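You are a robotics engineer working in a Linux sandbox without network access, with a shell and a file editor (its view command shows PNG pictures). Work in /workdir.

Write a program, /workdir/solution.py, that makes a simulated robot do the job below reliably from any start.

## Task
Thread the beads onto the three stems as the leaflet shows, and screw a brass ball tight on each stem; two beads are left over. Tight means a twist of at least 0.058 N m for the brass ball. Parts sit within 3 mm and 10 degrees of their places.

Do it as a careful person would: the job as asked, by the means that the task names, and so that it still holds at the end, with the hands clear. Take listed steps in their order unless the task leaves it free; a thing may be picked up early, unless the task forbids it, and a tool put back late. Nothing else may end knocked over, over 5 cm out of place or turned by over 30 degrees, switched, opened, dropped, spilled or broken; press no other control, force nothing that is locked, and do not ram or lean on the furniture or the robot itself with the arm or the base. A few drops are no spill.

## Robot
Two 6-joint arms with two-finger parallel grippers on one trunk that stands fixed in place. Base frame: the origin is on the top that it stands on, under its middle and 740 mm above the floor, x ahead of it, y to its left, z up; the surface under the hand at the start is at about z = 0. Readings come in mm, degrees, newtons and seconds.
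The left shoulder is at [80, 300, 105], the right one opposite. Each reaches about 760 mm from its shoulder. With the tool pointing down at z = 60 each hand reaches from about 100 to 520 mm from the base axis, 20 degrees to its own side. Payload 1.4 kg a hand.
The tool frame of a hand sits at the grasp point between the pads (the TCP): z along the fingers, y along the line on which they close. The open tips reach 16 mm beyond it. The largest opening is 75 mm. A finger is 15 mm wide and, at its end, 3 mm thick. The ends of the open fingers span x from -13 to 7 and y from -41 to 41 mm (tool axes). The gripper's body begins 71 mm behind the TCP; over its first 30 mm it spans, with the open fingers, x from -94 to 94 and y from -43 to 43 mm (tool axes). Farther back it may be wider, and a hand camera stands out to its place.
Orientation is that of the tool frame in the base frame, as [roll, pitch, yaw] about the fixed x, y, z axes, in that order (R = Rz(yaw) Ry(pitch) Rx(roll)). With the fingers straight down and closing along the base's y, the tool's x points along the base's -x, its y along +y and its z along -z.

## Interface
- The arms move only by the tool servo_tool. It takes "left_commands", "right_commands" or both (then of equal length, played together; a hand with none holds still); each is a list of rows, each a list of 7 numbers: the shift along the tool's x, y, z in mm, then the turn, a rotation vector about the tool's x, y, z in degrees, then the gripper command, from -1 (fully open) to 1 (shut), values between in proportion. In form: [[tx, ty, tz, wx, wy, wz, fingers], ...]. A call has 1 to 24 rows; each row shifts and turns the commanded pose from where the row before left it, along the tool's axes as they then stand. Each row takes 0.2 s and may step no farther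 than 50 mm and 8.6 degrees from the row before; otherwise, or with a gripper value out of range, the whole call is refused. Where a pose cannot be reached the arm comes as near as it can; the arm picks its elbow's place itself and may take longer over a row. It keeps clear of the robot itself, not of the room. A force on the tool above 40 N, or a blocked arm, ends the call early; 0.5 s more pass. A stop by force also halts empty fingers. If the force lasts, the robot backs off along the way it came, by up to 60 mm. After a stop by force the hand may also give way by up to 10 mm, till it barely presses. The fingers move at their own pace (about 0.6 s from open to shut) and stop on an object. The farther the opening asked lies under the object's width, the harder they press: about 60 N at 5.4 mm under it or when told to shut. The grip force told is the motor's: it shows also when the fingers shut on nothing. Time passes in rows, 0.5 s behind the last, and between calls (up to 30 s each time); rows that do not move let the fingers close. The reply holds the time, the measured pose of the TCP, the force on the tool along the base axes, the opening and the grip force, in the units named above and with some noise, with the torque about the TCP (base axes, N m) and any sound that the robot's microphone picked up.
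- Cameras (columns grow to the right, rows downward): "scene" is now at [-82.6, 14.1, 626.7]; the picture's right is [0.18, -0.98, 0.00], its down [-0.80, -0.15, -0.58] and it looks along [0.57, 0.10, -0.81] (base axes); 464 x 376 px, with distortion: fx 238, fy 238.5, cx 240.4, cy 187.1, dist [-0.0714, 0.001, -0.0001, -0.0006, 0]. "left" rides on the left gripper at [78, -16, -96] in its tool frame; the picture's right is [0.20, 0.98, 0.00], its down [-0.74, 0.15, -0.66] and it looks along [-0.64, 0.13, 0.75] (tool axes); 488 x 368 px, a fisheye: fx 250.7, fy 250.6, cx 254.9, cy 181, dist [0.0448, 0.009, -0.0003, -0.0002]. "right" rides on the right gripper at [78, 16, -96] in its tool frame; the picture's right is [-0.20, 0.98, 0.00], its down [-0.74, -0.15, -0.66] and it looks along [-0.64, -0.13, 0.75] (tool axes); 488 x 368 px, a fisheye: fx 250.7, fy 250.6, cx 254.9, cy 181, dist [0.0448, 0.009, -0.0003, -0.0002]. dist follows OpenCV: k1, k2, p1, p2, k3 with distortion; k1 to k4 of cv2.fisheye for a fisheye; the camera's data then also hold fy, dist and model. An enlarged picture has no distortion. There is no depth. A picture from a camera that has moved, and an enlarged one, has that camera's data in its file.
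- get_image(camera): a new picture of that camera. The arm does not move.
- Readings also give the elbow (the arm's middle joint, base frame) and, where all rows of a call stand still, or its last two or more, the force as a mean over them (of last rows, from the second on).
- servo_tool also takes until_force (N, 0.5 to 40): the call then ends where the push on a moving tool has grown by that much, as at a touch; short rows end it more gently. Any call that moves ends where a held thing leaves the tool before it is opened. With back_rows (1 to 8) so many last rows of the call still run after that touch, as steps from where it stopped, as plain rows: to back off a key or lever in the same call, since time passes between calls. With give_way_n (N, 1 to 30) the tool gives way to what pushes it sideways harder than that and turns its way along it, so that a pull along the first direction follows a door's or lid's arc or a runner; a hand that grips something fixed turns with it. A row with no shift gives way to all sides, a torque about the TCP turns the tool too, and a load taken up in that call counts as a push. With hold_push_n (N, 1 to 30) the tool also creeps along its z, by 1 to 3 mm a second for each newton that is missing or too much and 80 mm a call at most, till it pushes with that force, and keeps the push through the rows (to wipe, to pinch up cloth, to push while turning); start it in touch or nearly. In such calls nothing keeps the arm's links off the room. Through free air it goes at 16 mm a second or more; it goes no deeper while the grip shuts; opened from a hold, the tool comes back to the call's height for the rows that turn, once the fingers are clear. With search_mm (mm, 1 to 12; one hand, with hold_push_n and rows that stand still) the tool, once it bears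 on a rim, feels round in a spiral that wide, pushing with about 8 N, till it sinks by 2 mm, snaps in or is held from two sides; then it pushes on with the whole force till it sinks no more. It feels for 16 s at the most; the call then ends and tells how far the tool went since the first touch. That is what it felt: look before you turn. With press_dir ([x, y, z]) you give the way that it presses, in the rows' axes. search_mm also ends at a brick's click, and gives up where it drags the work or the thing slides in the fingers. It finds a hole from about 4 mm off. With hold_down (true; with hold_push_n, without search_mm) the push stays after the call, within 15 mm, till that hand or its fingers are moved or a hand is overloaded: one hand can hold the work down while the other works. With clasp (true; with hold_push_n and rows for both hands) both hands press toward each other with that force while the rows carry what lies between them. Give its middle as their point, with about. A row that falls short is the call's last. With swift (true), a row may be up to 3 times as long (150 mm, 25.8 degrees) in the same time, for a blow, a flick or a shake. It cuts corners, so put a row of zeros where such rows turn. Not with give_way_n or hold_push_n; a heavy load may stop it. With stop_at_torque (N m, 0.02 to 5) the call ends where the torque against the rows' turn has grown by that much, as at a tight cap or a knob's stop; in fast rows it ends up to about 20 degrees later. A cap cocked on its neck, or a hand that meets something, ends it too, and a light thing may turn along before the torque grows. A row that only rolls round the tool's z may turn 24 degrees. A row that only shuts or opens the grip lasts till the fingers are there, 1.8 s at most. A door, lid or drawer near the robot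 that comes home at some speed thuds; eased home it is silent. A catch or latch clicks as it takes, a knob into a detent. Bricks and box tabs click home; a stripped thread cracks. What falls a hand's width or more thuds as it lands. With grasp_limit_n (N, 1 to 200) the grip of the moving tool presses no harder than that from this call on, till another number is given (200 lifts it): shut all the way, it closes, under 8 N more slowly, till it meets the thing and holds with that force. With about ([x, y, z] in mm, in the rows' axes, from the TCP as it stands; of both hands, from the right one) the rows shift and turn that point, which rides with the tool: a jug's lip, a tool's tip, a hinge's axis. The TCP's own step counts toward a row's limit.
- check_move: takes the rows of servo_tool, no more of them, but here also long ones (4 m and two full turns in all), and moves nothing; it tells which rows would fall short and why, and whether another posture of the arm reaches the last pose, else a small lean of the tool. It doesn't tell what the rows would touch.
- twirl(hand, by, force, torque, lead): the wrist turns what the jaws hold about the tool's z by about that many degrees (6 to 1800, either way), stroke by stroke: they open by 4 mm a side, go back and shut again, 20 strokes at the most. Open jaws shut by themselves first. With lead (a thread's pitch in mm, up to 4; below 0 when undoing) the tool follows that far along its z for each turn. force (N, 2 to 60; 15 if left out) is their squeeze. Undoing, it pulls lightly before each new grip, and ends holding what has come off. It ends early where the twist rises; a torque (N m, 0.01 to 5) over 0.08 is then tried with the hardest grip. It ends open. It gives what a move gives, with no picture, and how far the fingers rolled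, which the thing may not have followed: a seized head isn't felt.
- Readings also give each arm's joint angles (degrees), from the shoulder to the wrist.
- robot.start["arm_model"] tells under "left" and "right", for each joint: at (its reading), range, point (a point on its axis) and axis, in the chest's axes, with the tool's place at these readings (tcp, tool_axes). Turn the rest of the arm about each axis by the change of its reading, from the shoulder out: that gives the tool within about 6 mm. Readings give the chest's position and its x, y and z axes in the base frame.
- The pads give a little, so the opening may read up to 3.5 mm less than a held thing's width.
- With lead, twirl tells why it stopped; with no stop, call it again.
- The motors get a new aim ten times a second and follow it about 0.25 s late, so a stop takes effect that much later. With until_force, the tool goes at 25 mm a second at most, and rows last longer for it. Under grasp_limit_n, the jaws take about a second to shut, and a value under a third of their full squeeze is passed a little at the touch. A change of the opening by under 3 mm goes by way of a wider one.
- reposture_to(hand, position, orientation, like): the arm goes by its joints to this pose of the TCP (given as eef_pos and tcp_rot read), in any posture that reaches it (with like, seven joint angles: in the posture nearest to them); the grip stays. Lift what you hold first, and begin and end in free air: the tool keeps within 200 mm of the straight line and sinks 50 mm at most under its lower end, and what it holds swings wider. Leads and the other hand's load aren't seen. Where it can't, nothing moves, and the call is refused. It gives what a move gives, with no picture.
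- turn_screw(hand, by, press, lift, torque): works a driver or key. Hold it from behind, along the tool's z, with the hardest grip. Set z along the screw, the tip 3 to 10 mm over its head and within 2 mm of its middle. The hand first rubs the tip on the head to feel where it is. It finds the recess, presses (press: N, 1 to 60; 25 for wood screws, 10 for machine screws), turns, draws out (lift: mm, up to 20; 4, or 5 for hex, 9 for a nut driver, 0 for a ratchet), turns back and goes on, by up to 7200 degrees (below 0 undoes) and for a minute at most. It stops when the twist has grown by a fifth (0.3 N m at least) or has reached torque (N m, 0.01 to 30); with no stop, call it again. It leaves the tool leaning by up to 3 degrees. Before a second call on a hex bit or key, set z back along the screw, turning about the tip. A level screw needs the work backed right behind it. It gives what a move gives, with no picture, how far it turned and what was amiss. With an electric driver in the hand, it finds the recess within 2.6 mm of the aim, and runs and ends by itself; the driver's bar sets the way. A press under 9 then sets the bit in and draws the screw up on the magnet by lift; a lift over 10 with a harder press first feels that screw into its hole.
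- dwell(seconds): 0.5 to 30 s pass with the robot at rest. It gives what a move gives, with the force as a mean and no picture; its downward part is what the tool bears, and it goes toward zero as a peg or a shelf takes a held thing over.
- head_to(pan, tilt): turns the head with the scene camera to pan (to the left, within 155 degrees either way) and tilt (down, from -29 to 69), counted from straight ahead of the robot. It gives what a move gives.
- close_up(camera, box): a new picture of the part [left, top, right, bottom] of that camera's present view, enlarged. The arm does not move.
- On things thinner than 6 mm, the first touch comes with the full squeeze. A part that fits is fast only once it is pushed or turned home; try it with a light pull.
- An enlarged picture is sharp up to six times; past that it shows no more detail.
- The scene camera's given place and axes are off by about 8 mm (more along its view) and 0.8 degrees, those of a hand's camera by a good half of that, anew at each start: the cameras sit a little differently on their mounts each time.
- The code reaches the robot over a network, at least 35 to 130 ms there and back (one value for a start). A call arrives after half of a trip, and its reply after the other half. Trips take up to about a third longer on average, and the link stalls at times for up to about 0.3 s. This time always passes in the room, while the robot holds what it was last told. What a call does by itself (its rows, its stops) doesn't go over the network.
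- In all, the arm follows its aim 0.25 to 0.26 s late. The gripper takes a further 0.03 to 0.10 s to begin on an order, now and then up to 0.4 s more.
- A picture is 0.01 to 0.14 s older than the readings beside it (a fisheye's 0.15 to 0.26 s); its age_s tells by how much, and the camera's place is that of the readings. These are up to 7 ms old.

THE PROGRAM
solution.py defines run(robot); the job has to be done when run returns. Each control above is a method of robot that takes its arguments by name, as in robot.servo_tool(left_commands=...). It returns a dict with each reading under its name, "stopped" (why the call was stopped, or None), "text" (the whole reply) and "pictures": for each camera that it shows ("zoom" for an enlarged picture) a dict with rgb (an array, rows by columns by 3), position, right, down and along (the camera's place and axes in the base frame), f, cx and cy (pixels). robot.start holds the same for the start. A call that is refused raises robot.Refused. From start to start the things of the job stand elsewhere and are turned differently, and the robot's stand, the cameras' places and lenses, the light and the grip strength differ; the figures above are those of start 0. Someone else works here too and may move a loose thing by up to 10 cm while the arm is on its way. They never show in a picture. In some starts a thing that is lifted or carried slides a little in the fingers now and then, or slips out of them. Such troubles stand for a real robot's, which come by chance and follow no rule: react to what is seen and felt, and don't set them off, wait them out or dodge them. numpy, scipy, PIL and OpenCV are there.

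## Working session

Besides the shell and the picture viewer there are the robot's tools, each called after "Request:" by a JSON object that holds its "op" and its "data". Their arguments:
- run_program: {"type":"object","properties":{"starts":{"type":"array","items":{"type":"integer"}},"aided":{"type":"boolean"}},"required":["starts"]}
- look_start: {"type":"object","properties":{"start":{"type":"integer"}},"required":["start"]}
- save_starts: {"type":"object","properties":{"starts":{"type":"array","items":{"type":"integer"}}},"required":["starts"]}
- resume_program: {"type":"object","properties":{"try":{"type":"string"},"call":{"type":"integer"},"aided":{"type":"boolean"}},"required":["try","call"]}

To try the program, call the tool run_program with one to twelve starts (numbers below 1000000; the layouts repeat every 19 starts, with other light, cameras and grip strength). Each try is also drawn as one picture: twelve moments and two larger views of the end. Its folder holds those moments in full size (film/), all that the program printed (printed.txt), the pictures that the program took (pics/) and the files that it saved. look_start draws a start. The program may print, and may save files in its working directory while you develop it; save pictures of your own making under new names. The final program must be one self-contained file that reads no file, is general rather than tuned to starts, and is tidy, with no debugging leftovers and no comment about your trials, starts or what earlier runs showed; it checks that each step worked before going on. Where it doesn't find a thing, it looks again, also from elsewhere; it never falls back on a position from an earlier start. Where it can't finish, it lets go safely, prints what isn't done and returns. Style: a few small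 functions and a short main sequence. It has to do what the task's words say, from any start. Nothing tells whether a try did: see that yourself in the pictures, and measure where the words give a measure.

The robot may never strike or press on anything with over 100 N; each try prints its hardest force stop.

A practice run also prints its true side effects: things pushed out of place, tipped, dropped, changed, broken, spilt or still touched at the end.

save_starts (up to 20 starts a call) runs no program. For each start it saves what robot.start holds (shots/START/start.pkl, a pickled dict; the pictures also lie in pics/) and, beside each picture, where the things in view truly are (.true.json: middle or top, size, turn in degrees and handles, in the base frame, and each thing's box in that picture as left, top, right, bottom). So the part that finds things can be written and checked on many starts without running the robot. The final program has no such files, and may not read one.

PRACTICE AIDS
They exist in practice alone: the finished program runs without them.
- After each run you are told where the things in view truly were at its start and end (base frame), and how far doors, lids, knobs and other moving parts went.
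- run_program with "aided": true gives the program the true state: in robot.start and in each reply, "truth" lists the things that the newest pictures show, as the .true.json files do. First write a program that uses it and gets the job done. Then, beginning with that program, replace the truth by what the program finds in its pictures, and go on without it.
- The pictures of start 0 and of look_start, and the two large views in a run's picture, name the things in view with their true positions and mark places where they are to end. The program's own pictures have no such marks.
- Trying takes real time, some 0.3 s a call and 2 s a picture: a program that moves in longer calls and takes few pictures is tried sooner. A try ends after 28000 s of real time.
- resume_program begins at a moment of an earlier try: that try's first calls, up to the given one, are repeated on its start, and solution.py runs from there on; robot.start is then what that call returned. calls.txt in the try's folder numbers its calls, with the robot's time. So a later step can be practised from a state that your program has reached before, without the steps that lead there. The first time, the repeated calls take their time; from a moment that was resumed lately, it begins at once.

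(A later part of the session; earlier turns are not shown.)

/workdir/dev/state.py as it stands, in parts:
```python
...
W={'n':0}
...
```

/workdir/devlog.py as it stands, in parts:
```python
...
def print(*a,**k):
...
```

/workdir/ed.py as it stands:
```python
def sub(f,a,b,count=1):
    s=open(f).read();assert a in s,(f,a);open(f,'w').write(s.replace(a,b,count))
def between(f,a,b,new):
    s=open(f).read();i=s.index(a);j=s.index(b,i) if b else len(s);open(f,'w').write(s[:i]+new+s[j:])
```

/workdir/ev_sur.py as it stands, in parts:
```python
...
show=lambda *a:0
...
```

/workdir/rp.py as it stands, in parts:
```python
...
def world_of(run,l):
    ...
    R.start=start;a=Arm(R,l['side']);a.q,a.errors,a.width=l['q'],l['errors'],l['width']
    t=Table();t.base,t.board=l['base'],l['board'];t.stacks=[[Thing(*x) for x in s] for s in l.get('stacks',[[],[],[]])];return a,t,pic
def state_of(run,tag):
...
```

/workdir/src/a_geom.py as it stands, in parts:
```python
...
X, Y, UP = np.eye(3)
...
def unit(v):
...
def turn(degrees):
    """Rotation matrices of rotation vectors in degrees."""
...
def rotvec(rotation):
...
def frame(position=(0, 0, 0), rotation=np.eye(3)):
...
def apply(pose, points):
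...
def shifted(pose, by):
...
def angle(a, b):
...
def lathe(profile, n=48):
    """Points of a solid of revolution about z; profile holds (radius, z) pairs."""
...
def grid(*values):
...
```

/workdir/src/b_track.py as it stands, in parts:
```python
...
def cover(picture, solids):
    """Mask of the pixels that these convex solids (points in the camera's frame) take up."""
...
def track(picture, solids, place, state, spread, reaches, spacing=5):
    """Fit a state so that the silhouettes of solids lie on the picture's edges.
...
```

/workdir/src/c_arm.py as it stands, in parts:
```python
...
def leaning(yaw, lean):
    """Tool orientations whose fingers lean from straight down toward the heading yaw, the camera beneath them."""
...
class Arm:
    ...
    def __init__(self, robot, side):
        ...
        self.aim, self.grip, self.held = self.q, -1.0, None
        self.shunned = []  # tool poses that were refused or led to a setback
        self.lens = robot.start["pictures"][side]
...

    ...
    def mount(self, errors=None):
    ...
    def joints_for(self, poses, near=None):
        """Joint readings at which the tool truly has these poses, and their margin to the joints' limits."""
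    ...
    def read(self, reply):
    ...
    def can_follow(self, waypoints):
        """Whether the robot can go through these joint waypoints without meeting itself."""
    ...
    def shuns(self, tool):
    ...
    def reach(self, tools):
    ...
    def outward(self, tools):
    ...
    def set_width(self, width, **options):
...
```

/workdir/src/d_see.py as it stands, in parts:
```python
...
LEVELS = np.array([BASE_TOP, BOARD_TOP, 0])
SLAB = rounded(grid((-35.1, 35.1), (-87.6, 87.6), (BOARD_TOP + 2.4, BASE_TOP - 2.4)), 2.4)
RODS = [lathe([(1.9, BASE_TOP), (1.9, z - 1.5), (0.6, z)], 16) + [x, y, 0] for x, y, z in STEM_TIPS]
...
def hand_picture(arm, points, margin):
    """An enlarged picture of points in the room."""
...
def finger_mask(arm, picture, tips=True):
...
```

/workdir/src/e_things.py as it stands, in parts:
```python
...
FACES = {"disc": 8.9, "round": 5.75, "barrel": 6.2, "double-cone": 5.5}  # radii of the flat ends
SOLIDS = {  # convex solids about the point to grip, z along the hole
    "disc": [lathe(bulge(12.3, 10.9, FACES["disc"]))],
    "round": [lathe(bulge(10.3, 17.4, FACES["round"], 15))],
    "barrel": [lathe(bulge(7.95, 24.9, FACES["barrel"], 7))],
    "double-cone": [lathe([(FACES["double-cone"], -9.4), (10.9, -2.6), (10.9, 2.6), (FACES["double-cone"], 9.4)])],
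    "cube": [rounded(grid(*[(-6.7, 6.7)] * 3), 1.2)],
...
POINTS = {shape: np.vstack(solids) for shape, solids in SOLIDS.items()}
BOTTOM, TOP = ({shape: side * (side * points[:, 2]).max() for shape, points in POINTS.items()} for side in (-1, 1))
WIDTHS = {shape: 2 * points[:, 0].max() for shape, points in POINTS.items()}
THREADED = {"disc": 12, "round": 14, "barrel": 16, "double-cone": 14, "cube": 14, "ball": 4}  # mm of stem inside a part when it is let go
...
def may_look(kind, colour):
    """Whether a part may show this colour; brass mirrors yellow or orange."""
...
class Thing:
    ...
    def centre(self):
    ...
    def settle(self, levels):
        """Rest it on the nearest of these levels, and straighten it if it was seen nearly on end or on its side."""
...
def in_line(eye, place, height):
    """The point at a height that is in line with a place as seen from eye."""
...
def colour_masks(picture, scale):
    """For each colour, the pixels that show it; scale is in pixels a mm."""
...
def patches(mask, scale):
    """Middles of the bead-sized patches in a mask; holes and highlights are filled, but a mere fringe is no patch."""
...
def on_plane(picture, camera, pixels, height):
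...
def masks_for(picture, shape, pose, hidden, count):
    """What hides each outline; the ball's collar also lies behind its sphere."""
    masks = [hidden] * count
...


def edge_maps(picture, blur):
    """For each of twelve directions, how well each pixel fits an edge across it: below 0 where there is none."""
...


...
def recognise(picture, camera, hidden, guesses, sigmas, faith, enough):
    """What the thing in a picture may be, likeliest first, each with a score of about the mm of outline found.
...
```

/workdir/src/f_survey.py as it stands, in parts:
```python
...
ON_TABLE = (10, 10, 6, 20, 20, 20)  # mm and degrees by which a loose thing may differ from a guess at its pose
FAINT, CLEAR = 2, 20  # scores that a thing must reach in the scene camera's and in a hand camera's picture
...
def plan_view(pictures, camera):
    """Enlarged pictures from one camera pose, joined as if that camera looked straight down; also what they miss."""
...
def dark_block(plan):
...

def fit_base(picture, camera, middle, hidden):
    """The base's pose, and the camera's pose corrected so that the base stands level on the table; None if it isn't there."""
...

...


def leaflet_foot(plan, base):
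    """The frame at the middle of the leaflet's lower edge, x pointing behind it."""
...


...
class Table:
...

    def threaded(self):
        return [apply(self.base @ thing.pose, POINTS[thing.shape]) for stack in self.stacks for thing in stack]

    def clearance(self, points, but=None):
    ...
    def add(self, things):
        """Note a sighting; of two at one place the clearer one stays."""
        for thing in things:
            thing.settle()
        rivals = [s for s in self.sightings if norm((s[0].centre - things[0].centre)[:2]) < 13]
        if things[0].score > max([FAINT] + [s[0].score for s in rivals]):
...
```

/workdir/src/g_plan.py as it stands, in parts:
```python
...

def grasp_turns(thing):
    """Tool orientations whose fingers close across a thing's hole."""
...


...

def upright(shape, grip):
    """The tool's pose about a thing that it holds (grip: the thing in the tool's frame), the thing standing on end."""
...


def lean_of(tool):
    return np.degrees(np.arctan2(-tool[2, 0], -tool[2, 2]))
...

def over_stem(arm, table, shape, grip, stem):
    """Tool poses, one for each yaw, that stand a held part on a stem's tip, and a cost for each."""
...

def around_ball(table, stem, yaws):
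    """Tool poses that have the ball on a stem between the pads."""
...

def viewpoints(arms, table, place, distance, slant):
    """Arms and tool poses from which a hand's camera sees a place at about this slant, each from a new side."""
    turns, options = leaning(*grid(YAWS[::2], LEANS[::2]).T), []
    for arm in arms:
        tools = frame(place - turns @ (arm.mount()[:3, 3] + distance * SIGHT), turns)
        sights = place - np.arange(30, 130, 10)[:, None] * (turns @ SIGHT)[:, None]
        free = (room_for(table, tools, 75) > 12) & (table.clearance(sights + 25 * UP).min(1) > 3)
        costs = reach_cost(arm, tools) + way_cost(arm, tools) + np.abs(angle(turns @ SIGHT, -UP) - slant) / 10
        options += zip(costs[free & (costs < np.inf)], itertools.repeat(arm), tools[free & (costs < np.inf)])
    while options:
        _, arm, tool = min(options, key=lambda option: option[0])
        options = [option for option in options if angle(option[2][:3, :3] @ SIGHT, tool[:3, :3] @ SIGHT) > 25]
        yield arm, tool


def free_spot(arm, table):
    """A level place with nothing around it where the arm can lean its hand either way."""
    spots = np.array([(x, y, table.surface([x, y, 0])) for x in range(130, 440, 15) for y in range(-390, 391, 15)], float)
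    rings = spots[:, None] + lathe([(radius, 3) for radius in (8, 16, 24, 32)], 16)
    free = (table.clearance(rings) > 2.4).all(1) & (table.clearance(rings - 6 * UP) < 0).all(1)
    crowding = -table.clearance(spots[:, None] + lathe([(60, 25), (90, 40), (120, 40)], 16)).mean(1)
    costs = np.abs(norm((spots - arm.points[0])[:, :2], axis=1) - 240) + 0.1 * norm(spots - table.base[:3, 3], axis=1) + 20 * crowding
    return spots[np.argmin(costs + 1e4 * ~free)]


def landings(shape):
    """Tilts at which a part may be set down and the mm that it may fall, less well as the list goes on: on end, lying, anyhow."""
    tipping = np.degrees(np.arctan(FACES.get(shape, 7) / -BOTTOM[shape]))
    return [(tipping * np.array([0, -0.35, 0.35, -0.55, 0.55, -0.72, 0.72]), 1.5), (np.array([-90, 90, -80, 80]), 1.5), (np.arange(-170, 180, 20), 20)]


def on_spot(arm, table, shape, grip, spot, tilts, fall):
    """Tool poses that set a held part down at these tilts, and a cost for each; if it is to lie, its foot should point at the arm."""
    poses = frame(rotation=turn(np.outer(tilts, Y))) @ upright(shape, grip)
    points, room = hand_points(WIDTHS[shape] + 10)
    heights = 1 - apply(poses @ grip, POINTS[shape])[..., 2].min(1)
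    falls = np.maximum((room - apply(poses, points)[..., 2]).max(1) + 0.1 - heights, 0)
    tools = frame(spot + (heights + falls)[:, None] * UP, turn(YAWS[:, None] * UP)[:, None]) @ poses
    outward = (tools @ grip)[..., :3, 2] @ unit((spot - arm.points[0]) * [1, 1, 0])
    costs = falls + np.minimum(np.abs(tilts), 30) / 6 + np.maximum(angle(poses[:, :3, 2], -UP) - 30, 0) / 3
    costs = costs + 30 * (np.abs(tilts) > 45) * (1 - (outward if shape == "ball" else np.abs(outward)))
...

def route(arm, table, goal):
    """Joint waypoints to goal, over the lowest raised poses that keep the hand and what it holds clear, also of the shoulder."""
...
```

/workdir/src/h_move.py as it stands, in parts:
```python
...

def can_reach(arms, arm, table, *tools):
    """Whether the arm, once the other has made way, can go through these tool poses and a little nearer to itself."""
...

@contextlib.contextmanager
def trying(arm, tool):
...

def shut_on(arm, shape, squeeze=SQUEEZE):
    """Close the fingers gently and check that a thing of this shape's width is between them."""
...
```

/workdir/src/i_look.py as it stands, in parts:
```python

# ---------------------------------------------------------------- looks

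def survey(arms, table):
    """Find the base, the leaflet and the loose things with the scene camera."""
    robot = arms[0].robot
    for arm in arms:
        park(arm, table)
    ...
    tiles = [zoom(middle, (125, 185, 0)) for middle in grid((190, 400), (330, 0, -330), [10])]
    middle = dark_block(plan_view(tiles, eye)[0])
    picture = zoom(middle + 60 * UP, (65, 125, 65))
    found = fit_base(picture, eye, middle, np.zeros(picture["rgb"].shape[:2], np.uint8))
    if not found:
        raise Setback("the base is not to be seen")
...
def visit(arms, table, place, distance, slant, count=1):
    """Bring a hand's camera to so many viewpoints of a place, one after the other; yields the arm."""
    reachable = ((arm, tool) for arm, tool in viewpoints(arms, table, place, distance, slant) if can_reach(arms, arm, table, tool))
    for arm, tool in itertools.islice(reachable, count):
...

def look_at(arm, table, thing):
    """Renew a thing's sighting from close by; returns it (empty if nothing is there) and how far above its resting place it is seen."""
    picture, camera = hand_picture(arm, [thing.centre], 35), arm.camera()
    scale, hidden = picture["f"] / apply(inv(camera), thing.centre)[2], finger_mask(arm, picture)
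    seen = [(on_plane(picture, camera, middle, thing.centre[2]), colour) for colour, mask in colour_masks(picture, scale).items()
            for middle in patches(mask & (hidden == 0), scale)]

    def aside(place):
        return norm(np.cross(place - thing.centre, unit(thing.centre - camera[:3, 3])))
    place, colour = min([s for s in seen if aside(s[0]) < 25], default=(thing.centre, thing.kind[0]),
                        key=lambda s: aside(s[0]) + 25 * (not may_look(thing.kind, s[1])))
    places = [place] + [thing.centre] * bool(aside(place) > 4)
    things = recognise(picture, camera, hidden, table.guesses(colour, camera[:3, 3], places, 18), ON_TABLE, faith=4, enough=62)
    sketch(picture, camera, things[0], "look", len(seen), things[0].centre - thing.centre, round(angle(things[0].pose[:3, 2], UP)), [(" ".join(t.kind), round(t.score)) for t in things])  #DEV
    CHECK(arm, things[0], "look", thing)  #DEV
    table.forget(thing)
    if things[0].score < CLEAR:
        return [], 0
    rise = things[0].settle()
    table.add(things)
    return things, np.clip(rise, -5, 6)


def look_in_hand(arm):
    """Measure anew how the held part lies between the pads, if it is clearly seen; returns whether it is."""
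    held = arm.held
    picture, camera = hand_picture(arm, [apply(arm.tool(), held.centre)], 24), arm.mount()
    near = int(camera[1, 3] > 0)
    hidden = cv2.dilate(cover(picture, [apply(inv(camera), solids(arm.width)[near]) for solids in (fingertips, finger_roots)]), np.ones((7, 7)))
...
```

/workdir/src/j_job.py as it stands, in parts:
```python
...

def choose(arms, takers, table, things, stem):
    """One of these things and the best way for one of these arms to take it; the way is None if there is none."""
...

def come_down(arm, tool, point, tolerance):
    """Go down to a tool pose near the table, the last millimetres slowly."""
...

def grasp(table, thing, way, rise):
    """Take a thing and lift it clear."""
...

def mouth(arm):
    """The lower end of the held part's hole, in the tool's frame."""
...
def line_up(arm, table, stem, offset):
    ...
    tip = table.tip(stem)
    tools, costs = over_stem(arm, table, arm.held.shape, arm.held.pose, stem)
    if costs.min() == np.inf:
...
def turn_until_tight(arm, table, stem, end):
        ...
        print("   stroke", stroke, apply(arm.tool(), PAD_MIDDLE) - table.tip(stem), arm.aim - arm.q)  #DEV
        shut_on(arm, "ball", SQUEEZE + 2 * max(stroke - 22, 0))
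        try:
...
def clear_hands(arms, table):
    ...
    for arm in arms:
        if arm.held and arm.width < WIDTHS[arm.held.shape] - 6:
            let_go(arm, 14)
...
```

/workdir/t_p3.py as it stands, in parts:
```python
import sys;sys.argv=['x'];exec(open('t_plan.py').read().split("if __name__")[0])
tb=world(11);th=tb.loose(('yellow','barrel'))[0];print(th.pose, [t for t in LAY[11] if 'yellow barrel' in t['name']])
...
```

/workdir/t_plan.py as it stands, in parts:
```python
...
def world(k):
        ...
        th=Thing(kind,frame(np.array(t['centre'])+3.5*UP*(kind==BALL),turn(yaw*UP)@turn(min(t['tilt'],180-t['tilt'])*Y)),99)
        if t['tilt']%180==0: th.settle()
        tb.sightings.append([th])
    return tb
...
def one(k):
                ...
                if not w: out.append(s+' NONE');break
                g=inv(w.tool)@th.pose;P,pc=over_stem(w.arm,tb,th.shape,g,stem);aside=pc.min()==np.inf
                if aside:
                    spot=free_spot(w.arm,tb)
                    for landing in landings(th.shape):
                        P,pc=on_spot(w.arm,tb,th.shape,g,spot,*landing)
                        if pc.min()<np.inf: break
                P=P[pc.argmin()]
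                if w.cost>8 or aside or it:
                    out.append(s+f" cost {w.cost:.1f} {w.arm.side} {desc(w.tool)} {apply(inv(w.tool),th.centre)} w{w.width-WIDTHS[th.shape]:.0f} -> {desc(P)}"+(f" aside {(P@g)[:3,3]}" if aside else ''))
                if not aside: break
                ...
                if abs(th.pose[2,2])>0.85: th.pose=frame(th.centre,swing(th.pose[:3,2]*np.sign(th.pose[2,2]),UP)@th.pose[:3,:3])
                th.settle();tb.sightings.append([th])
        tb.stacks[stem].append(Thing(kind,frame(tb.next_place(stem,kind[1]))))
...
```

```bash
cd /workdir && python3 - <<'E'
from ed import *
f='src/e_things.py'
between(f,'''    """What hides each outline; the ball's collar''','def edge_maps(','''    """What hides each outline; of the ball's sphere and collar, the nearer one also hides the other."""
    masks, far = [hidden] * count, int(count == 2)
    if shape == "ball":
        masks[far] = hidden | cover(picture, [apply(pose, SOLIDS[shape][1 - far])])
    return masks


''')
# ---- survey
f='src/f_survey.py'
between(f,'def fit_base(','def leaflet_foot(','''def fit_base(picture, camera, guess, threaded, doubt):
    """The base's pose, and the camera's corrected so that the base stands level on the table; None if it isn't there.

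    threaded holds the points of the parts on the stems; doubt is 1 if the camera's pose is as given and 0 if it is corrected.
    """
    def base(state):
        return guess @ frame(state[:3], turn(state[3:]))

    def place(state, masks):
        poses = [inv(camera) @ base(state)] * 4
        return (poses, [cover(picture, [apply(poses[0], points) for points in threaded])] * 4) if masks else poses
    solids, sigmas = [(SLAB, darker)] + [(rod, differs) for rod in RODS], np.array([10, 10, 7 * doubt, 0.8 * doubt, 0.8 * doubt, 8]) + 0.01
    state, _, found = track(picture, solids, place, np.zeros(6), np.diag(sigmas ** 2), (50, 20, 8, 3, 2))
    show(picture, "scene base", found, state)  #DEV
    level = base(state * [1, 1, 0, 0, 0, 1])
    return (level, level @ inv(base(state)) @ camera) if found[0] > 0.6 else None


''')
sub(f,'''    def threaded(self):
        return [apply(self.base @ thing.pose, POINTS[thing.shape]) for stack in self.stacks for thing in stack]
''','''    def threaded(self, base=None):
        """The points of each part on the stems, a little enlarged."""
        base = self.base if base is None else base
        return [apply(base @ thing.pose, 1.1 * POINTS[thing.shape]) for stack in self.stacks for thing in stack]
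''')
sub(f,'''        for thing in things:
            thing.settle()
''','''        for thing in things:
            thing.settle([self.surface(point) for point in thing.centre + lathe([(18, 0)], 8)])
''')
f='src/i_look.py'
between(f,'    middle = dark_block(','    if not found:','''    middle = dark_block(plan_view(tiles, eye)[0])
    found = fit_base(zoom(middle + 60 * UP, (65, 125, 65)), eye, frame(middle, table.base[:3, :3]), table.threaded(frame()), table.eye is None)
''')
between(f,'def look_at(','def look_in_hand(','''def look_at(arm, table, thing):
    """Renew a thing's sighting from close by; returns it (empty if nothing is there) and how far off the arm sees it."""
    picture, camera = hand_picture(arm, [thing.centre], 35), arm.camera()
    scale, hidden = picture["f"] / apply(inv(camera), thing.centre)[2], finger_mask(arm, picture)
    seen = [(on_plane(picture, camera, middle, thing.centre[2]), colour) for colour, mask in colour_masks(picture, scale).items()
            for middle in patches(mask & (hidden == 0), scale)]

    def aside(place):
        return norm(np.cross(place - thing.centre, unit(thing.centre - camera[:3, 3])))
    place, colour = min([s for s in seen if aside(s[0]) < 25], default=(thing.centre, thing.kind[0]),
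                        key=lambda s: aside(s[0]) + 25 * (not may_look(thing.kind, s[1])))
    places = [place] + [thing.centre] * bool(aside(place) > 4)
    things = recognise(picture, camera, hidden, table.guesses(colour, camera[:3, 3], places, 18), ON_TABLE, faith=4, enough=62)
    sketch(picture, camera, things[0], "look", len(seen), things[0].centre - thing.centre, round(angle(things[0].pose[:3, 2], UP)), [(" ".join(t.kind), round(t.score)) for t in things])  #DEV
    CHECK(arm, things[0], "look", thing)  #DEV
    table.forget(thing)
    if things[0].score < CLEAR:
        return [], np.zeros(3)
    place = things[0].centre
    table.add(things)
    error = place - in_line(table.eye[:3, 3], thing.centre, things[0].centre[2])
    error[:2] *= norm(error[:2]) < ARM_ERROR  # beyond that, the thing has moved
    for each in things:
        each.pose = shifted(each.pose, -error * [1, 1, 0])
    return things, np.clip(error, -ARM_ERROR, ARM_ERROR)


''')
sub(f,'''# ---------------------------------------------------------------- looks

''','''# ---------------------------------------------------------------- looks

ARM_ERROR = 11  # mm by which a hand may err far from the base, where the scene camera's places are truer


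''')
# ---- planning
f='src/g_plan.py'
between(f,'def grasp_turns(','def upright(','''def poised(arm, tools):
    """Whether the hand is about where it comes down from to these tool poses."""
    steps = inv(arm.tool()) @ approach(tools)
    return (norm(steps[..., :3, 3], axis=-1) < 28) & (norm(rotvec(steps[..., :3, :3]), axis=-1) < 25)


def grasp_turns(thing):
    """Tool orientations whose fingers close across a thing's hole or on a bead's two ends."""
    axes = thing.pose[:3, :3]
    lead = axes[:, 0] if abs(axes[2, 2]) > 0.99 else axes[:, 2]
    turns = leaning(*grid(YAWS + np.degrees(np.arctan2(lead[1], lead[0])), LEANS).T)
    along = np.abs(turns[:, :, 1] @ axes)
    firm = (along[:, 2] < (0.55 if thing.shape in ("round", "ball") else 0.15)) | (along[:, 2] > 0.99) & (thing.shape != "ball")
    return turns[firm & ((along.max(1) > 0.99) | (thing.shape != "cube"))]


def grasp_for(arm, table, thing, rotation):
    """The best place of the pads and opening of the fingers for taking a thing in this orientation."""
    usable = PAD_MARGINS > (-1.6 if thing.shape == "cube" else 2.3)
    tools, span = frame(thing.centre - PAD_POINTS[usable] @ rotation.T, rotation), thing.span(rotation[:, 1])
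    costs = 0.15 * (7 - PAD_MARGINS[usable]) ** 2
    for width, penalty in ((span + 14, 0), (span + 6, 4)):
        room = np.minimum(room_for(table, tools, width, thing), room_for(table, tools, span, thing))
        best = np.argmin(costs + 1e3 * (room < 0))
        if min(room[best], room_for(table, approach(tools[best]), width, thing)) >= 0:
            return Way(costs[best] + penalty, arm, tools[best], width)


''')
between(f,'def over_stem(','def around_ball(','''def over_stem(arm, table, held, stem):
    """Tool poses, one for each yaw, that stand a held part on a stem's tip, and a cost for each."""
    shape = held.shape
    tools = frame(table.tip(stem) - BOTTOM[shape] * UP, table.base[:3, :3] @ turn(YAWS[:, None] * UP)) @ upright(held)
    lowest = shifted(tools, -THREADED[shape] * UP)
    room = room_for(table, lowest, WIDTHS[shape] + 12, stem)
    fits = (room > 1) & (2 < lean_of(tools[0]) < 42) & (abs(held.pose[1, 2]) < 0.7)
    costs = reach_cost(arm, lowest, shifted(tools, 40 * UP)) + np.where(fits, 3 / (1 + np.abs(room)), np.inf)
    endwise = np.abs(tools[:, :3, 1] @ table.base[:3, 0])  # the camera sees the base best from its long side
    return tools, costs + 3 * endwise ** 4 + 3 * (shape == "cube") * (YAWS % 90 != 0)


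''')
between(f,'def upright(','def lean_of(','''def upright(held):
    """The tool's pose about the thing that it holds, when that stands on end."""
    grip = held.pose @ frame(rotation=turn(180 * X * (held.shape != "ball" and held.pose[2, 2] > 0)))
    yaw = yaw_of(inv(grip))
    return frame(rotation=turn(((yaw + 45) % 90 - 45 - yaw if held.shape == "cube" else -yaw) * UP)) @ inv(grip)


''')
between(f,'def viewpoints(','def route(','''def viewpoints(arms, table, place, distance, slant):
    """Arms and tool poses from which a hand's camera sees a place at about this distance and slant, each from a new side."""
    turns, options = leaning(*grid(YAWS[::2], LEANS[::2]).T), []
    sights = place - np.arange(30, 130, 10)[:, None] * (turns @ SIGHT)[:, None]
    turns = turns[table.clearance(sights + 25 * UP).min(1) > 3]
    for arm, farther in itertools.product(arms, (0, 70)):
        tools = frame(place - turns @ (arm.mount()[:3, 3] + (distance + farther) * SIGHT), turns)
        costs = reach_cost(arm, tools) + way_cost(arm, tools) + np.abs(angle(turns @ SIGHT, -UP) - slant) / 10 + farther / 70
        free = (room_for(table, tools, 75) > 12) & (costs < np.inf)
        options += zip(costs[free], itertools.repeat(arm), tools[free])
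    while options:
        _, arm, tool = min(options, key=lambda option: option[0])
        options = [option for option in options if angle(option[2][:3, :3] @ SIGHT, tool[:3, :3] @ SIGHT) > 25]
        yield arm, tool


def free_spot(arm, table):
    """A level place with nothing around it where the arm can lean its hand either way."""
    spots = np.array([(x, y, table.surface([x, y, 0])) for x in range(130, 440, 15) for y in range(-390, 391, 15)], float)
    rings = spots[:, None] + lathe([(radius, 3) for radius in (0, 8, 16, 24, 32)], 16)
    free = (table.clearance(rings) > 2.4).all(1) & (table.clearance(rings - 6 * UP) < 0).all(1)
    crowding = -table.clearance(spots[:, None] + lathe([(60, 25), (90, 40), (120, 40)], 16)).mean(1)
    costs = np.abs(norm((spots - arm.points[0])[:, :2], axis=1) - 240) + 0.1 * norm(spots - table.base[:3, 3], axis=1) + 20 * crowding
    return spots[np.argmin(costs + 1e4 * ~free)]


def on_spot(arm, table, held, spot, manner):
    """Tool poses that set a held part down "on end", "lying" or "anyhow", and a cost for each; lying, its foot should point at the arm."""
    shape, width = held.shape, held.span(Y) + 10
    if manner == "on end":
        tipping = np.degrees(np.arctan(FACES.get(shape, 7) / -BOTTOM[shape]))
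        poses = frame(rotation=turn(np.outer([0, -0.35, 0.35, -0.55, 0.55, -0.72, 0.72], tipping * Y))) @ upright(held)
    else:
        poses = frame(rotation=leaning(0, LEANS)) @ frame(-held.centre)
    points, room = hand_points(width)
    heights = 1 - apply(poses @ held.pose, POINTS[shape])[..., 2].min(1)
    falls = np.maximum((room - apply(poses, points)[..., 2]).max(1) + 0.1 - heights, 0)
    tools = frame(spot + (heights + falls)[:, None] * UP, turn(YAWS[:, None] * UP)[:, None]) @ poses
    cosines = (tools @ held.pose)[..., :3, 2] @ np.c_[UP, unit((spot - arm.points[0]) * [1, 1, 0])]
    tilts, aside = np.moveaxis(np.degrees(np.arccos(np.clip(cosines if shape == "ball" else np.abs(cosines), -1, 1))), -1, 0)
    costs = falls + np.where(tilts < 45, tilts / 6, 5 + np.abs(tilts - 85) / 5 + aside ** 2 / 200)
    costs += np.maximum(angle(poses[:, :3, 2], -UP) - 30, 0) / 3 + reach_cost(arm, tools, approach(tools))
    fits = (room_for(table, tools, width) > 0) & (falls < (20 if manner == "anyhow" else 1.5)) & ((tilts > 78) | (manner != "lying"))
    return tools.reshape(-1, 4, 4), np.where(fits, costs, np.inf).ravel()


def ways(arms, table, thing, placings, leans):
    """The ways to take a thing for which placings(arm, held) offers a pose, roughly the best first."""
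    def held(tool):
        return Thing(thing.kind, inv(tool) @ thing.pose)
    turns = grasp_turns(thing)
    tools = frame(thing.centre - turns @ PAD_MIDDLE, turns)
    lean, askew = np.array([lean_of(upright(held(tool))) for tool in tools]), np.abs(turns[:, :, 1] @ thing.pose[:3, 2])
    costs = np.where((lean >= leans[0]) & (lean <= leans[1]), np.minimum(((lean - 20) / 10) ** 2, 4 + np.abs(lean) / 30) + 6 * askew, np.inf)
    options = [(cost, arm, rotation) for arm in arms for cost, rotation in
               zip(costs + reach_cost(arm, tools, approach(tools)) + way_cost(arm, tools) + 4 * ~poised(arm, tools), turns) if cost < np.inf]
    known, found = {}, []
    for cost, arm, rotation in sorted(options, key=lambda option: option[0]):
        key = arm, *np.round(thing.pose[:3, 2] @ rotation * 15)
        way = known.get(key, 0) < np.inf and grasp_for(arm, table, thing, rotation)
        if way and key not in known:
            known[key] = placings(arm, held(way.tool))[1].min()
        if way and known[key] < np.inf:
            found.append(way._replace(cost=way.cost + cost + known[key]))
        if len(found) == 25:
            yield from sorted(found, key=lambda way: way.cost)
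            found = []
    yield from sorted(found, key=lambda way: way.cost)


def plans(arms, table, thing, stem):
    """Ways to take a thing: those that lead to its stem first, then those that only lay it better."""
    yield from ways(arms, table, thing, lambda arm, held: over_stem(arm, table, held, stem), (7, 36))
    spots = {arm: free_spot(arm, table) for arm in arms}
    for manner, most in (("on end", 75), ("lying", 180)):
        yield from ways(arms, table, thing, lambda arm, held: on_spot(arm, table, held, spots[arm], manner), (-most, most))


''')
# ---- moves
f='src/h_move.py'
between(f,'def can_reach(','@contextlib','''def can_reach(arms, arm, table, tools, margin=7):
    """Whether the arm, once the other has made way, can go through these tool poses and margin mm nearer to itself."""
    if any(arm.shuns(tool) for tool in tools):
        return False
    make_way(arms, arm, table)
    tools = np.array(tools)
    first, *others = arm.joints_for(np.vstack([tools, shifted(tools, -margin * (arm.outward(tools) + 0.4 * UP))[::-1]]))[0]
    return arm.can_follow([*route(arm, table, first), *others])


''')
between(f,'def shut_on(','','''def shut_on(arm, shape, width, squeeze=SQUEEZE):
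    """Close the fingers gently and check that a thing of this width is between them."""
    before = arm.width
    arm.set_width(0, grasp_limit_n=squeeze)
    print("   shut", shape, arm.width, arm.reply[arm.side + "_grip_force"])  #DEV
    if not -4.3 < arm.width - width < 2.2:
        arm.set_width(before)
        raise Setback(f"the fingers didn't close on the {shape}")
''')
sub('src/c_arm.py','# tool poses that were refused or led to a setback','# tool poses that led to a setback')
sub('src/i_look.py','can_reach(arms, arm, table, tool))','can_reach(arms, arm, table, [tool]))')
# ---- job
f='src/j_job.py'
between(f,'def choose(','def come_down(','''def choose(arms, table, things, stem, seen, error):
    """One of these things and the best way to take it, or None for the way; seen is the sighting that a hand has just renewed."""
    for thing in sorted(things, key=lambda thing: thing not in seen):
        for way in plans(arms, table, thing, stem):
            tool = shifted(way.tool, error * (thing in seen and poised(way.arm, way.tool)))
            if can_reach(arms, way.arm, table, [approach(tool), tool], 2 if thing in seen else 7):
                return thing, way
    return things[0], None


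def go_to_part(arms, table, kind, stem):
    """Bring a hand above a loose part of this kind; returns the part, the way to take it and how far off the hand sees it."""
    seen, error, looker, looks = [], np.zeros(3), None, look_around(arms, table)
    for _ in range(8):
        if not table.loose(kind) and not any(table.loose(kind) for _ in looks):
            raise Setback(f"no {' '.join(kind)} is to be seen")
        thing, way = choose(arms, table, table.loose(kind), stem, seen, error)
        if way: print("  plan", thing.centre, round(angle(thing.pose[:3, 2], UP)), way.arm.side, round(way.cost, 1), np.round([yaw_of(way.tool), lean_of(way.tool)]), apply(inv(way.tool), thing.centre), way.width, error)  #DEV
        if way and thing in seen and way.arm is looker and poised(looker, way.tool):
            return thing, way, error
        if way:
            looker = way.arm
            looker.set_width(thing.span(way.tool[:3, 1]) + 14)
            with trying(looker, way.tool):
                travel(looker, table, approach(way.tool))
        else:
            looker = thing not in seen and next(visit(arms, table, thing.centre, 180, 30), None)
        if not looker:
            raise Setback(f"there is no way to take the {' '.join(kind)}")
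        seen, error = look_at(looker, table, thing)
    raise Setback(f"the {' '.join(kind)} doesn't come into clear view")


''')
between(f,'def grasp(','def mouth(','''def grasp(table, thing, way, error):
    """Take a thing and lift it clear."""
    arm, tool = way.arm, shifted(way.tool, error)
    if abs(arm.width - way.width) > 2:
        arm.set_width(way.width)
    if norm((arm.tool() - approach(tool))[:3, 3]) > 6:
        straight(arm, approach(tool), 20)
    come_down(arm, tool, apply(inv(way.tool), thing.centre), 1.6)
    held = Thing(thing.kind, inv(arm.tool()) @ shifted(thing.pose, error))
    shut_on(arm, held.shape, held.span(Y))
    arm.held = held
    table.forget(thing)
    straight(arm, approach(tool))


def let_go(arm, spare):
    arm.set_width(arm.held.span(Y) + spare)
    arm.held = None


def set_down(arms, arm, table):
    """Put the held part on a free spot, on end if that can be done."""
    held, spot = arm.held, free_spot(arm, table)
    for manner in ("on end", "lying", "anyhow"):
        tools, costs = on_spot(arm, table, held, spot, manner)
        for tool in tools[np.argsort(costs)[:np.isfinite(costs).sum()]]:
            if can_reach(arms, arm, table, [approach(tool), tool]):
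                print("  set down", spot, round(angle((tool @ held.pose)[:3, 2], UP)), np.round([yaw_of(tool), lean_of(tool)]))  #DEV
                with trying(arm, tool):
                    travel(arm, table, approach(tool))
                    come_down(arm, tool, held.centre, 5)
                let_go(arm, 10)
                pose = frame(apply(tool, held.centre)) if manner == "on end" else tool @ held.pose
                table.add([Thing(held.kind, pose, CLEAR)])
                return straight(arm, approach(tool))
    raise Setback(f"there is no way to set the {' '.join(held.kind)} down")


def fetch(arms, table, kind, stem):
    """Take a part so that it can go onto a stem, by way of the table if it lies badly; returns the arm that holds it."""
    for _ in range(4):
        thing, way, error = go_to_part(arms, table, kind, stem)
        with trying(way.arm, way.tool):
            grasp(table, thing, way, error)
        if look_in_hand(way.arm) and over_stem(way.arm, table, way.arm.held, stem)[1].min() < np.inf:
            return way.arm
        set_down(arms, way.arm, table)
    raise Setback(f"the {' '.join(kind)} won't stand on end")


''')
sub(f,'over_stem(arm, table, arm.held.shape, arm.held.pose, stem)','over_stem(arm, table, arm.held, stem)')
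sub(f,'shut_on(arm, "ball", SQUEEZE','shut_on(arm, "ball", WIDTHS["ball"], SQUEEZE')
sub(f,'arm.width < WIDTHS[arm.held.shape] - 6','arm.width < arm.held.span(Y) - 6')
E
cat ev.py ev_sur.py | head -70
```

```text
"""python3 ev.py hand|look [runs glob] : replays the looks of earlier runs with the present source"""
exec(open('rp.py').read())
show=lambda *a:0
SEEN=[None];SK=[None]
def CHECK(arm,th,*a): SEEN[0]=Thing(th.kind,th.pose.copy(),th.score)
def sketch(picture,camera,thing,*a): SK[0]=(picture,camera,Thing(thing.kind,thing.pose.copy(),thing.score))
def drawn(label):
    picture,camera,thing=SK[0];pose=inv(camera)@thing.pose;none=np.zeros(picture['rgb'].shape[:2],np.uint8);im=picture['rgb'][...,::-1].copy()
    for points in features(thing.shape,pose):
        for u in outline(picture,points,pose,none,8)[1]: cv2.circle(im,tuple(np.round(u*16).astype(int)),14,(0,255,0),-1,cv2.LINE_AA,4)
    c=project(picture,pose[:3,3]);h=int(19*picture['f']/pose[2,3]);im=cv2.getRectSubPix(im,(2*h,2*h),tuple(map(float,c)));im=cv2.resize(im,(250,250),interpolation=cv2.INTER_AREA)
    cv2.putText(im,label,(2,12),0,0.42,(255,0,255),1);return im
def fold(t): return min(t,180-t)
def errors(l,a,F,th):
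    at=apply(F,th.centre);w=unit(at-a.camera()[:3,3]);tilt=fold(angle((F@th.pose)[:3,2],UP))
    if l['truth'] is None: return np.nan,np.nan,np.nan,tilt
    d=l['truth']-at;return d@w,norm(d-d@w*w),tilt-fold(l['full']['tilt']),tilt
def chain(job):
    run,Ls=job;out=[];held=None
    for l in Ls:
        a,t,pic=world_of(run,l);t0=time.time();tag=f"{run[5:8]}/{run[14:]}#{l['shown']}";margin=0
        try:
            if l['what']=='hand':
                a.held=held or Thing(*l['prior']);look_in_hand(a);held=a.held
            else:
                things=look_at(a,t,Thing(*l['prior']))[0];margin=things[0].score-(things[1].score if len(things)>1 else 0)
        except Setback as e: pass
        th=SEEN[0];e=errors(l,a,a.tool() if l['what']=='hand' else np.eye(4),th)
        view=fold(angle((inv(SK[0][1])@th.pose)[:3,2],(inv(SK[0][1])@th.pose)[:3,3]))
        out.append(dict(tag=tag,kind=th.kind,want=l['kind'],score=th.score,margin=margin,depth=e[0],across=e[1],dtilt=e[2],tilt=e[3],view=view,time=time.time()-t0,pose=th.pose,im=drawn(f"{tag} s{th.score:.0f} t{e[3]:.0f} e{e[2]:.0f}")))
    return out
def jobs(what,pat):
    J=[]
    for run in sorted(sum([glob.glob('runs/'+p+'*') for p in pat.split(',')],[])):
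        if not os.path.exists(run+'/looks.pkl'): continue
        last=None
        for l in looks_of(run):
            if l['what']==what:
                if what=='hand' and last is not None and last['what']=='hand' and last['kind']==l['kind']: J[-1][1].append(l)
                else: J.append((run,[l]))
            last=l
    return J
if __name__=='__main__':
    from multiprocessing import Pool
    what=sys.argv[1];J=jobs(what,sys.argv[2] if len(sys.argv)>2 else '024,025')
    if len(sys.argv)>3: J=[j for j in J if eval(sys.argv[3],dict(l=j[1][0],n=len(j[1]),fold=fold,run=j[0]))]
    cv2.setNumThreads(1);R=sum(Pool(2).map(chain,J,4),[]);pickle.dump(R,open(f'ev_{what}.pkl','wb'))
    print(len(R),'looks; s each',np.mean([r['time'] for r in R]).round(2))
    for shape in SOLIDS:
        S=[r for r in R if r['kind'][1]==shape and np.isfinite(r['depth'])]
        if not S: continue
        g=lambda k:np.array([r[k] for r in S])
        print(f"{shape:12}{len(S):4} depth {np.median(g('depth')):.1f} sd {g('depth').std():.1f} tilt>4: {(abs(g('dtilt'))>4).sum()} >8: {(abs(g('dtilt'))>8).sum()} score",np.percentile(g('score'),[0,10,50,100]).round(),'other kind',sum(r['kind']!=r['want'] for r in S))
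    bad=sorted([r for r in R if abs(r['dtilt'])>5 or r['kind']!=r['want'] or abs(r['depth'])>5],key=lambda r:-abs(np.nan_to_num(r['dtilt'])))
    if bad: mont([r['im'] for r in bad[:24]],'v/a.png',6)
    print(len(bad),'bad')
exec(open('rp.py').read())
show=lambda *a:0
LAY=pickle.load(open('layouts.pkl','rb'))
_add=Table.add
def one(run):
    P=[p for p in pics(run) if p['cam']=='scene' and p['n']>0][:8];lens=rgb(P[0]);T=[rgb(p) for p in P[1:7]];eye=camera_pose(lens);t0=time.time()
    m=dark_block(plan_view(T,eye)[0]);base,eye=fit_base(rgb(P[7]),eye,m,np.zeros(P[7]['rgb'].shape[:2],np.uint8))
    plan,missed=plan_view(T,eye);tb=Table();tb.base=tb.board=base;tb.leaflet=leaflet_foot(plan,base)
    class R: start=calls(run)[0][3]
    arms=[Arm(R,s) for s in('left','right')]
    for a in arms: a.read(P[0]['reply'])
    ALL=[];Table.add=lambda s,things:(_add(s,things),ALL.append(things))
    tb.note_things(plan,missed|cover(plan,[apply(inv(camera_pose(plan)),limb) for arm in arms for limb in arm.limbs()]))
    B=np.array([min((315,265),key=lambda x:abs(x-base[0,3])),min((55,5,-45,-95,-145),key=lambda y:abs(y-base[1,3])),0]);out=[];S=[];F=[]
```

```bash
cd /workdir && export OMP_NUM_THREADS=1 OPENBLAS_NUM_THREADS=1 && python3 - <<'E'
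from ed import *
sub('src/g_plan.py','(("on end", 75), ("lying", 180))','(("on end", 90), ("lying", 180))')
sub('ev_sur.py',"fit_base(rgb(P[7]),eye,m,np.zeros(P[7]['rgb'].shape[:2],np.uint8))","fit_base(rgb(P[7]),eye,frame(m),[],1)")
sub('rp.py',"t=Table();t.base,t.board=l['base'],l['board'];","t=Table();t.base,t.board=l['base'],l['board'];t.eye=frame([-80,0,626]);")
f='t_plan.py'
sub(f,"th.settle()\n        tb.sightings.append([th])","th.settle(LEVELS)\n        tb.sightings.append([th])")
sub(f,"th.settle();tb","th.settle(LEVELS);tb")
sub(f,"over_stem(w.arm,tb,th.shape,g,stem)","over_stem(w.arm,tb,Thing(kind,g),stem)")
sub(f,"for landing in landings(th.shape):","for landing in ('on end','lying','anyhow'):")
sub(f,"on_spot(w.arm,tb,th.shape,g,spot,*landing)","on_spot(w.arm,tb,Thing(kind,g),spot,landing)")
sub(f,"w{w.width-WIDTHS[th.shape]:.0f}","w{w.width:.0f}")
sub(f,"if w.cost>8 or","if w.cost>13 or")
E
cat > t_seq.py <<'E'
"""python3 t_seq.py run tag colour shape stem [n] : planned regrasp sequence from a saved state"""
exec(open('rp.py').read())
def desc(T): return (round(yaw_of(T)),round(lean_of(T)))
def sequence(arms,tb,th,stem,n=4):
    kind=th.kind
    for it in range(5):
        t0=time.time();W=list(itertools.islice(plans(arms,tb,th,stem),n));s=f"  {kind} {th.centre} tilt {angle(th.pose[:3,2],UP):.0f} az {np.degrees(np.arctan2(th.pose[1,2],th.pose[0,2])):.0f}"
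        print(s,[(w.arm.side[0],round(w.cost,1),desc(w.tool),round(w.width),round(w.arm.reach(w.tool))) for w in W],round(time.time()-t0,1),'s')
        if not W: return
        w=W[0];tb.forget(th);h=Thing(kind,inv(w.tool)@th.pose);P,pc=over_stem(w.arm,tb,h,stem)
        if pc.min()<np.inf: return print('     -> stem',desc(P[pc.argmin()]))
        spot=free_spot(w.arm,tb)
        for m in ('on end','lying','anyhow'):
            P,pc=on_spot(w.arm,tb,h,spot,m)
            if pc.min()<np.inf: break
        P=P[pc.argmin()];print('     ->',m,spot,desc(P),round(angle((P@h.pose)[:3,2],UP)))
        th=Thing(kind,frame(apply(P,h.centre)) if m=='on end' else P@h.pose,99);tb.add([th])
if __name__=='__main__':
    arms,t=state_of('runs/'+sys.argv[1],sys.argv[2]);sequence(arms,t,t.loose(tuple(sys.argv[3:5]))[0],int(sys.argv[5]),int((sys.argv[6:] or [4])[0]))
E
(python3 t_seq.py 027_start90 8_1 teal barrel 1 14; python3 t_seq.py 027_start78 6_0 white cube 1 8;python3 t_seq.py 027_start81 7_0 red round 1 8; python3 t_seq.py 027_start87 0_1 orange disc 0) | sed 's/np.float64//g'
```

```text
  ('teal', 'barrel') [ 203.68 -326.95    7.95] tilt 90 az 178 [('r', (17.6), (-2, 5), 30, 135), ('r', (17.9), (-2, -5), 30, 154), ('r', (17.9), (-2, 0), 30, 145), ('r', (23.0), (88, 15), 39, 152), ('r', (23.1), (-2, -10), 22, 161), ('r', (23.3), (88, 0), 39, 146), ('r', (23.7), (-92, 0), 39, 146), ('r', (23.8), (88, 10), 39, 150), ('r', (23.9), (-92, 30), 31, 148), ('r', (24.1), (-92, 20), 39, 145), ('r', (24.2), (-92, -5), 39, 147), ('r', (24.3), (-92, 35), 31, 149), ('r', (24.5), (88, 5), 39, 148), ('r', (24.5), (-92, 15), 39, 144)] 3.5 s
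     -> lying [145. -75.   0.] (70, 10) 95
  ('teal', 'barrel') [145.   -75.     7.95] tilt 90 az -110 [('r', (18.7), (70, 35), 30, 179), ('r', (20.1), (70, 30), 30, 186), ('l', (23.3), (-110, 30), 30, 338), ('r', (18.2), (70, 10), 30, 223), ('r', (18.4), (70, 5), 30, 229), ('r', (18.5), (70, 30), 30, 186), ('r', (18.5), (70, 25), 30, 195), ('r', (18.6), (70, 20), 30, 202), ('r', (18.7), (70, 0), 30, 239), ('r', (18.7), (70, 15), 30, 210), ('r', (18.7), (70, -5), 30, 249), ('r', (18.8), (70, -10), 30, 258), ('r', (18.8), (70, 35), 30, 179), ('r', (18.9), (70, -15), 30, 267)] 6.9 s
     -> on end [145. -75.   0.] (-50, -36) 19
  ('teal', 'barrel') [145.   -75.    12.45] tilt 0 az 0 [('r', (6.9), (30, 20), 30, 212), ('r', (6.9), (20, 20), 30, 217), ('r', (6.9), (20, 25), 30, 213), ('r', (6.9), (30, 25), 30, 206), ('r', (6.9), (40, 20), 30, 208), ('r', (6.9), (40, 25), 30, 200), ('r', (6.9), (50, 20), 30, 204), ('r', (7.0), (50, 25), 30, 196), ('r', (7.0), (60, 20), 30, 202), ('r', (7.0), (60, 25), 30, 194), ('r', (7.0), (70, 20), 30, 202), ('r', (7.1), (70, 25), 30, 193), ('r', (7.1), (80, 20), 30, 202), ('r', (7.1), (90, 20), 30, 205)] 0.8 s
     -> stem (21, 20)
  ('white', 'cube') [294.19 335.61   7.9 ] tilt 90 az -84 [('l', (16.6), (96, -40), 30, 250), ('l', (18.0), (96, -35), 30, 247), ('l', (18.6), (96, -30), 30, 245), ('l', (19.5), (96, -25), 30, 243), ('l', (20.2), (-84, 30), 30, 246), ('l', (20.9), (96, 25), 30, 239), ('l', (21.3), (96, -20), 30, 241), ('l', (21.4), (-84, 25), 30, 244)] 4.1 s
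     -> on end [145.  75.   0.] (-30, 27) 157
  ('white', 'cube') [145.   75.    7.9] tilt 0 az 0 [('r', (10.6), (90, 30), 30, 332), ('l', (10.8), (-90, 25), 30, 198), ('l', (10.8), (-90, 30), 30, 191), ('r', (11.0), (90, 25), 30, 340), ('r', (11.8), (90, 35), 30, 325), ('l', (12.1), (-90, 35), 30, 184), ('l', (13.0), (-90, 20), 30, 205), ('r', (13.1), (90, 20), 30, 348)] 1.5 s
     -> stem (1, 30)
  ('red', 'round') [119.28 231.97   8.7 ] tilt 0 az -180 [('r', (13.2), (40, 30), 35, 497), ('r', (14.1), (140, 30), 35, 506), ('r', (14.3), (50, 35), 35, 486), ('r', (14.7), (120, 30), 35, 493), ('r', (14.8), (50, 25), 35, 501), ('r', (14.8), (130, 30), 35, 497), ('r', (14.9), (130, 25), 35, 502), ('r', (15.0), (50, 30), 35, 494)] 4.0 s
     -> stem (20, 30)
  ('orange', 'disc') [208.56  86.43  10.77] tilt 51 az 179 [('l', (10.3), (179, -25), 39, 235), ('l', (10.6), (179, -20), 39, 239), ('l', (10.7), (179, -30), 39, 231), ('r', (11.8), (179, -30), 39, 398)] 1.4 s
     -> stem (-30, 26)
```

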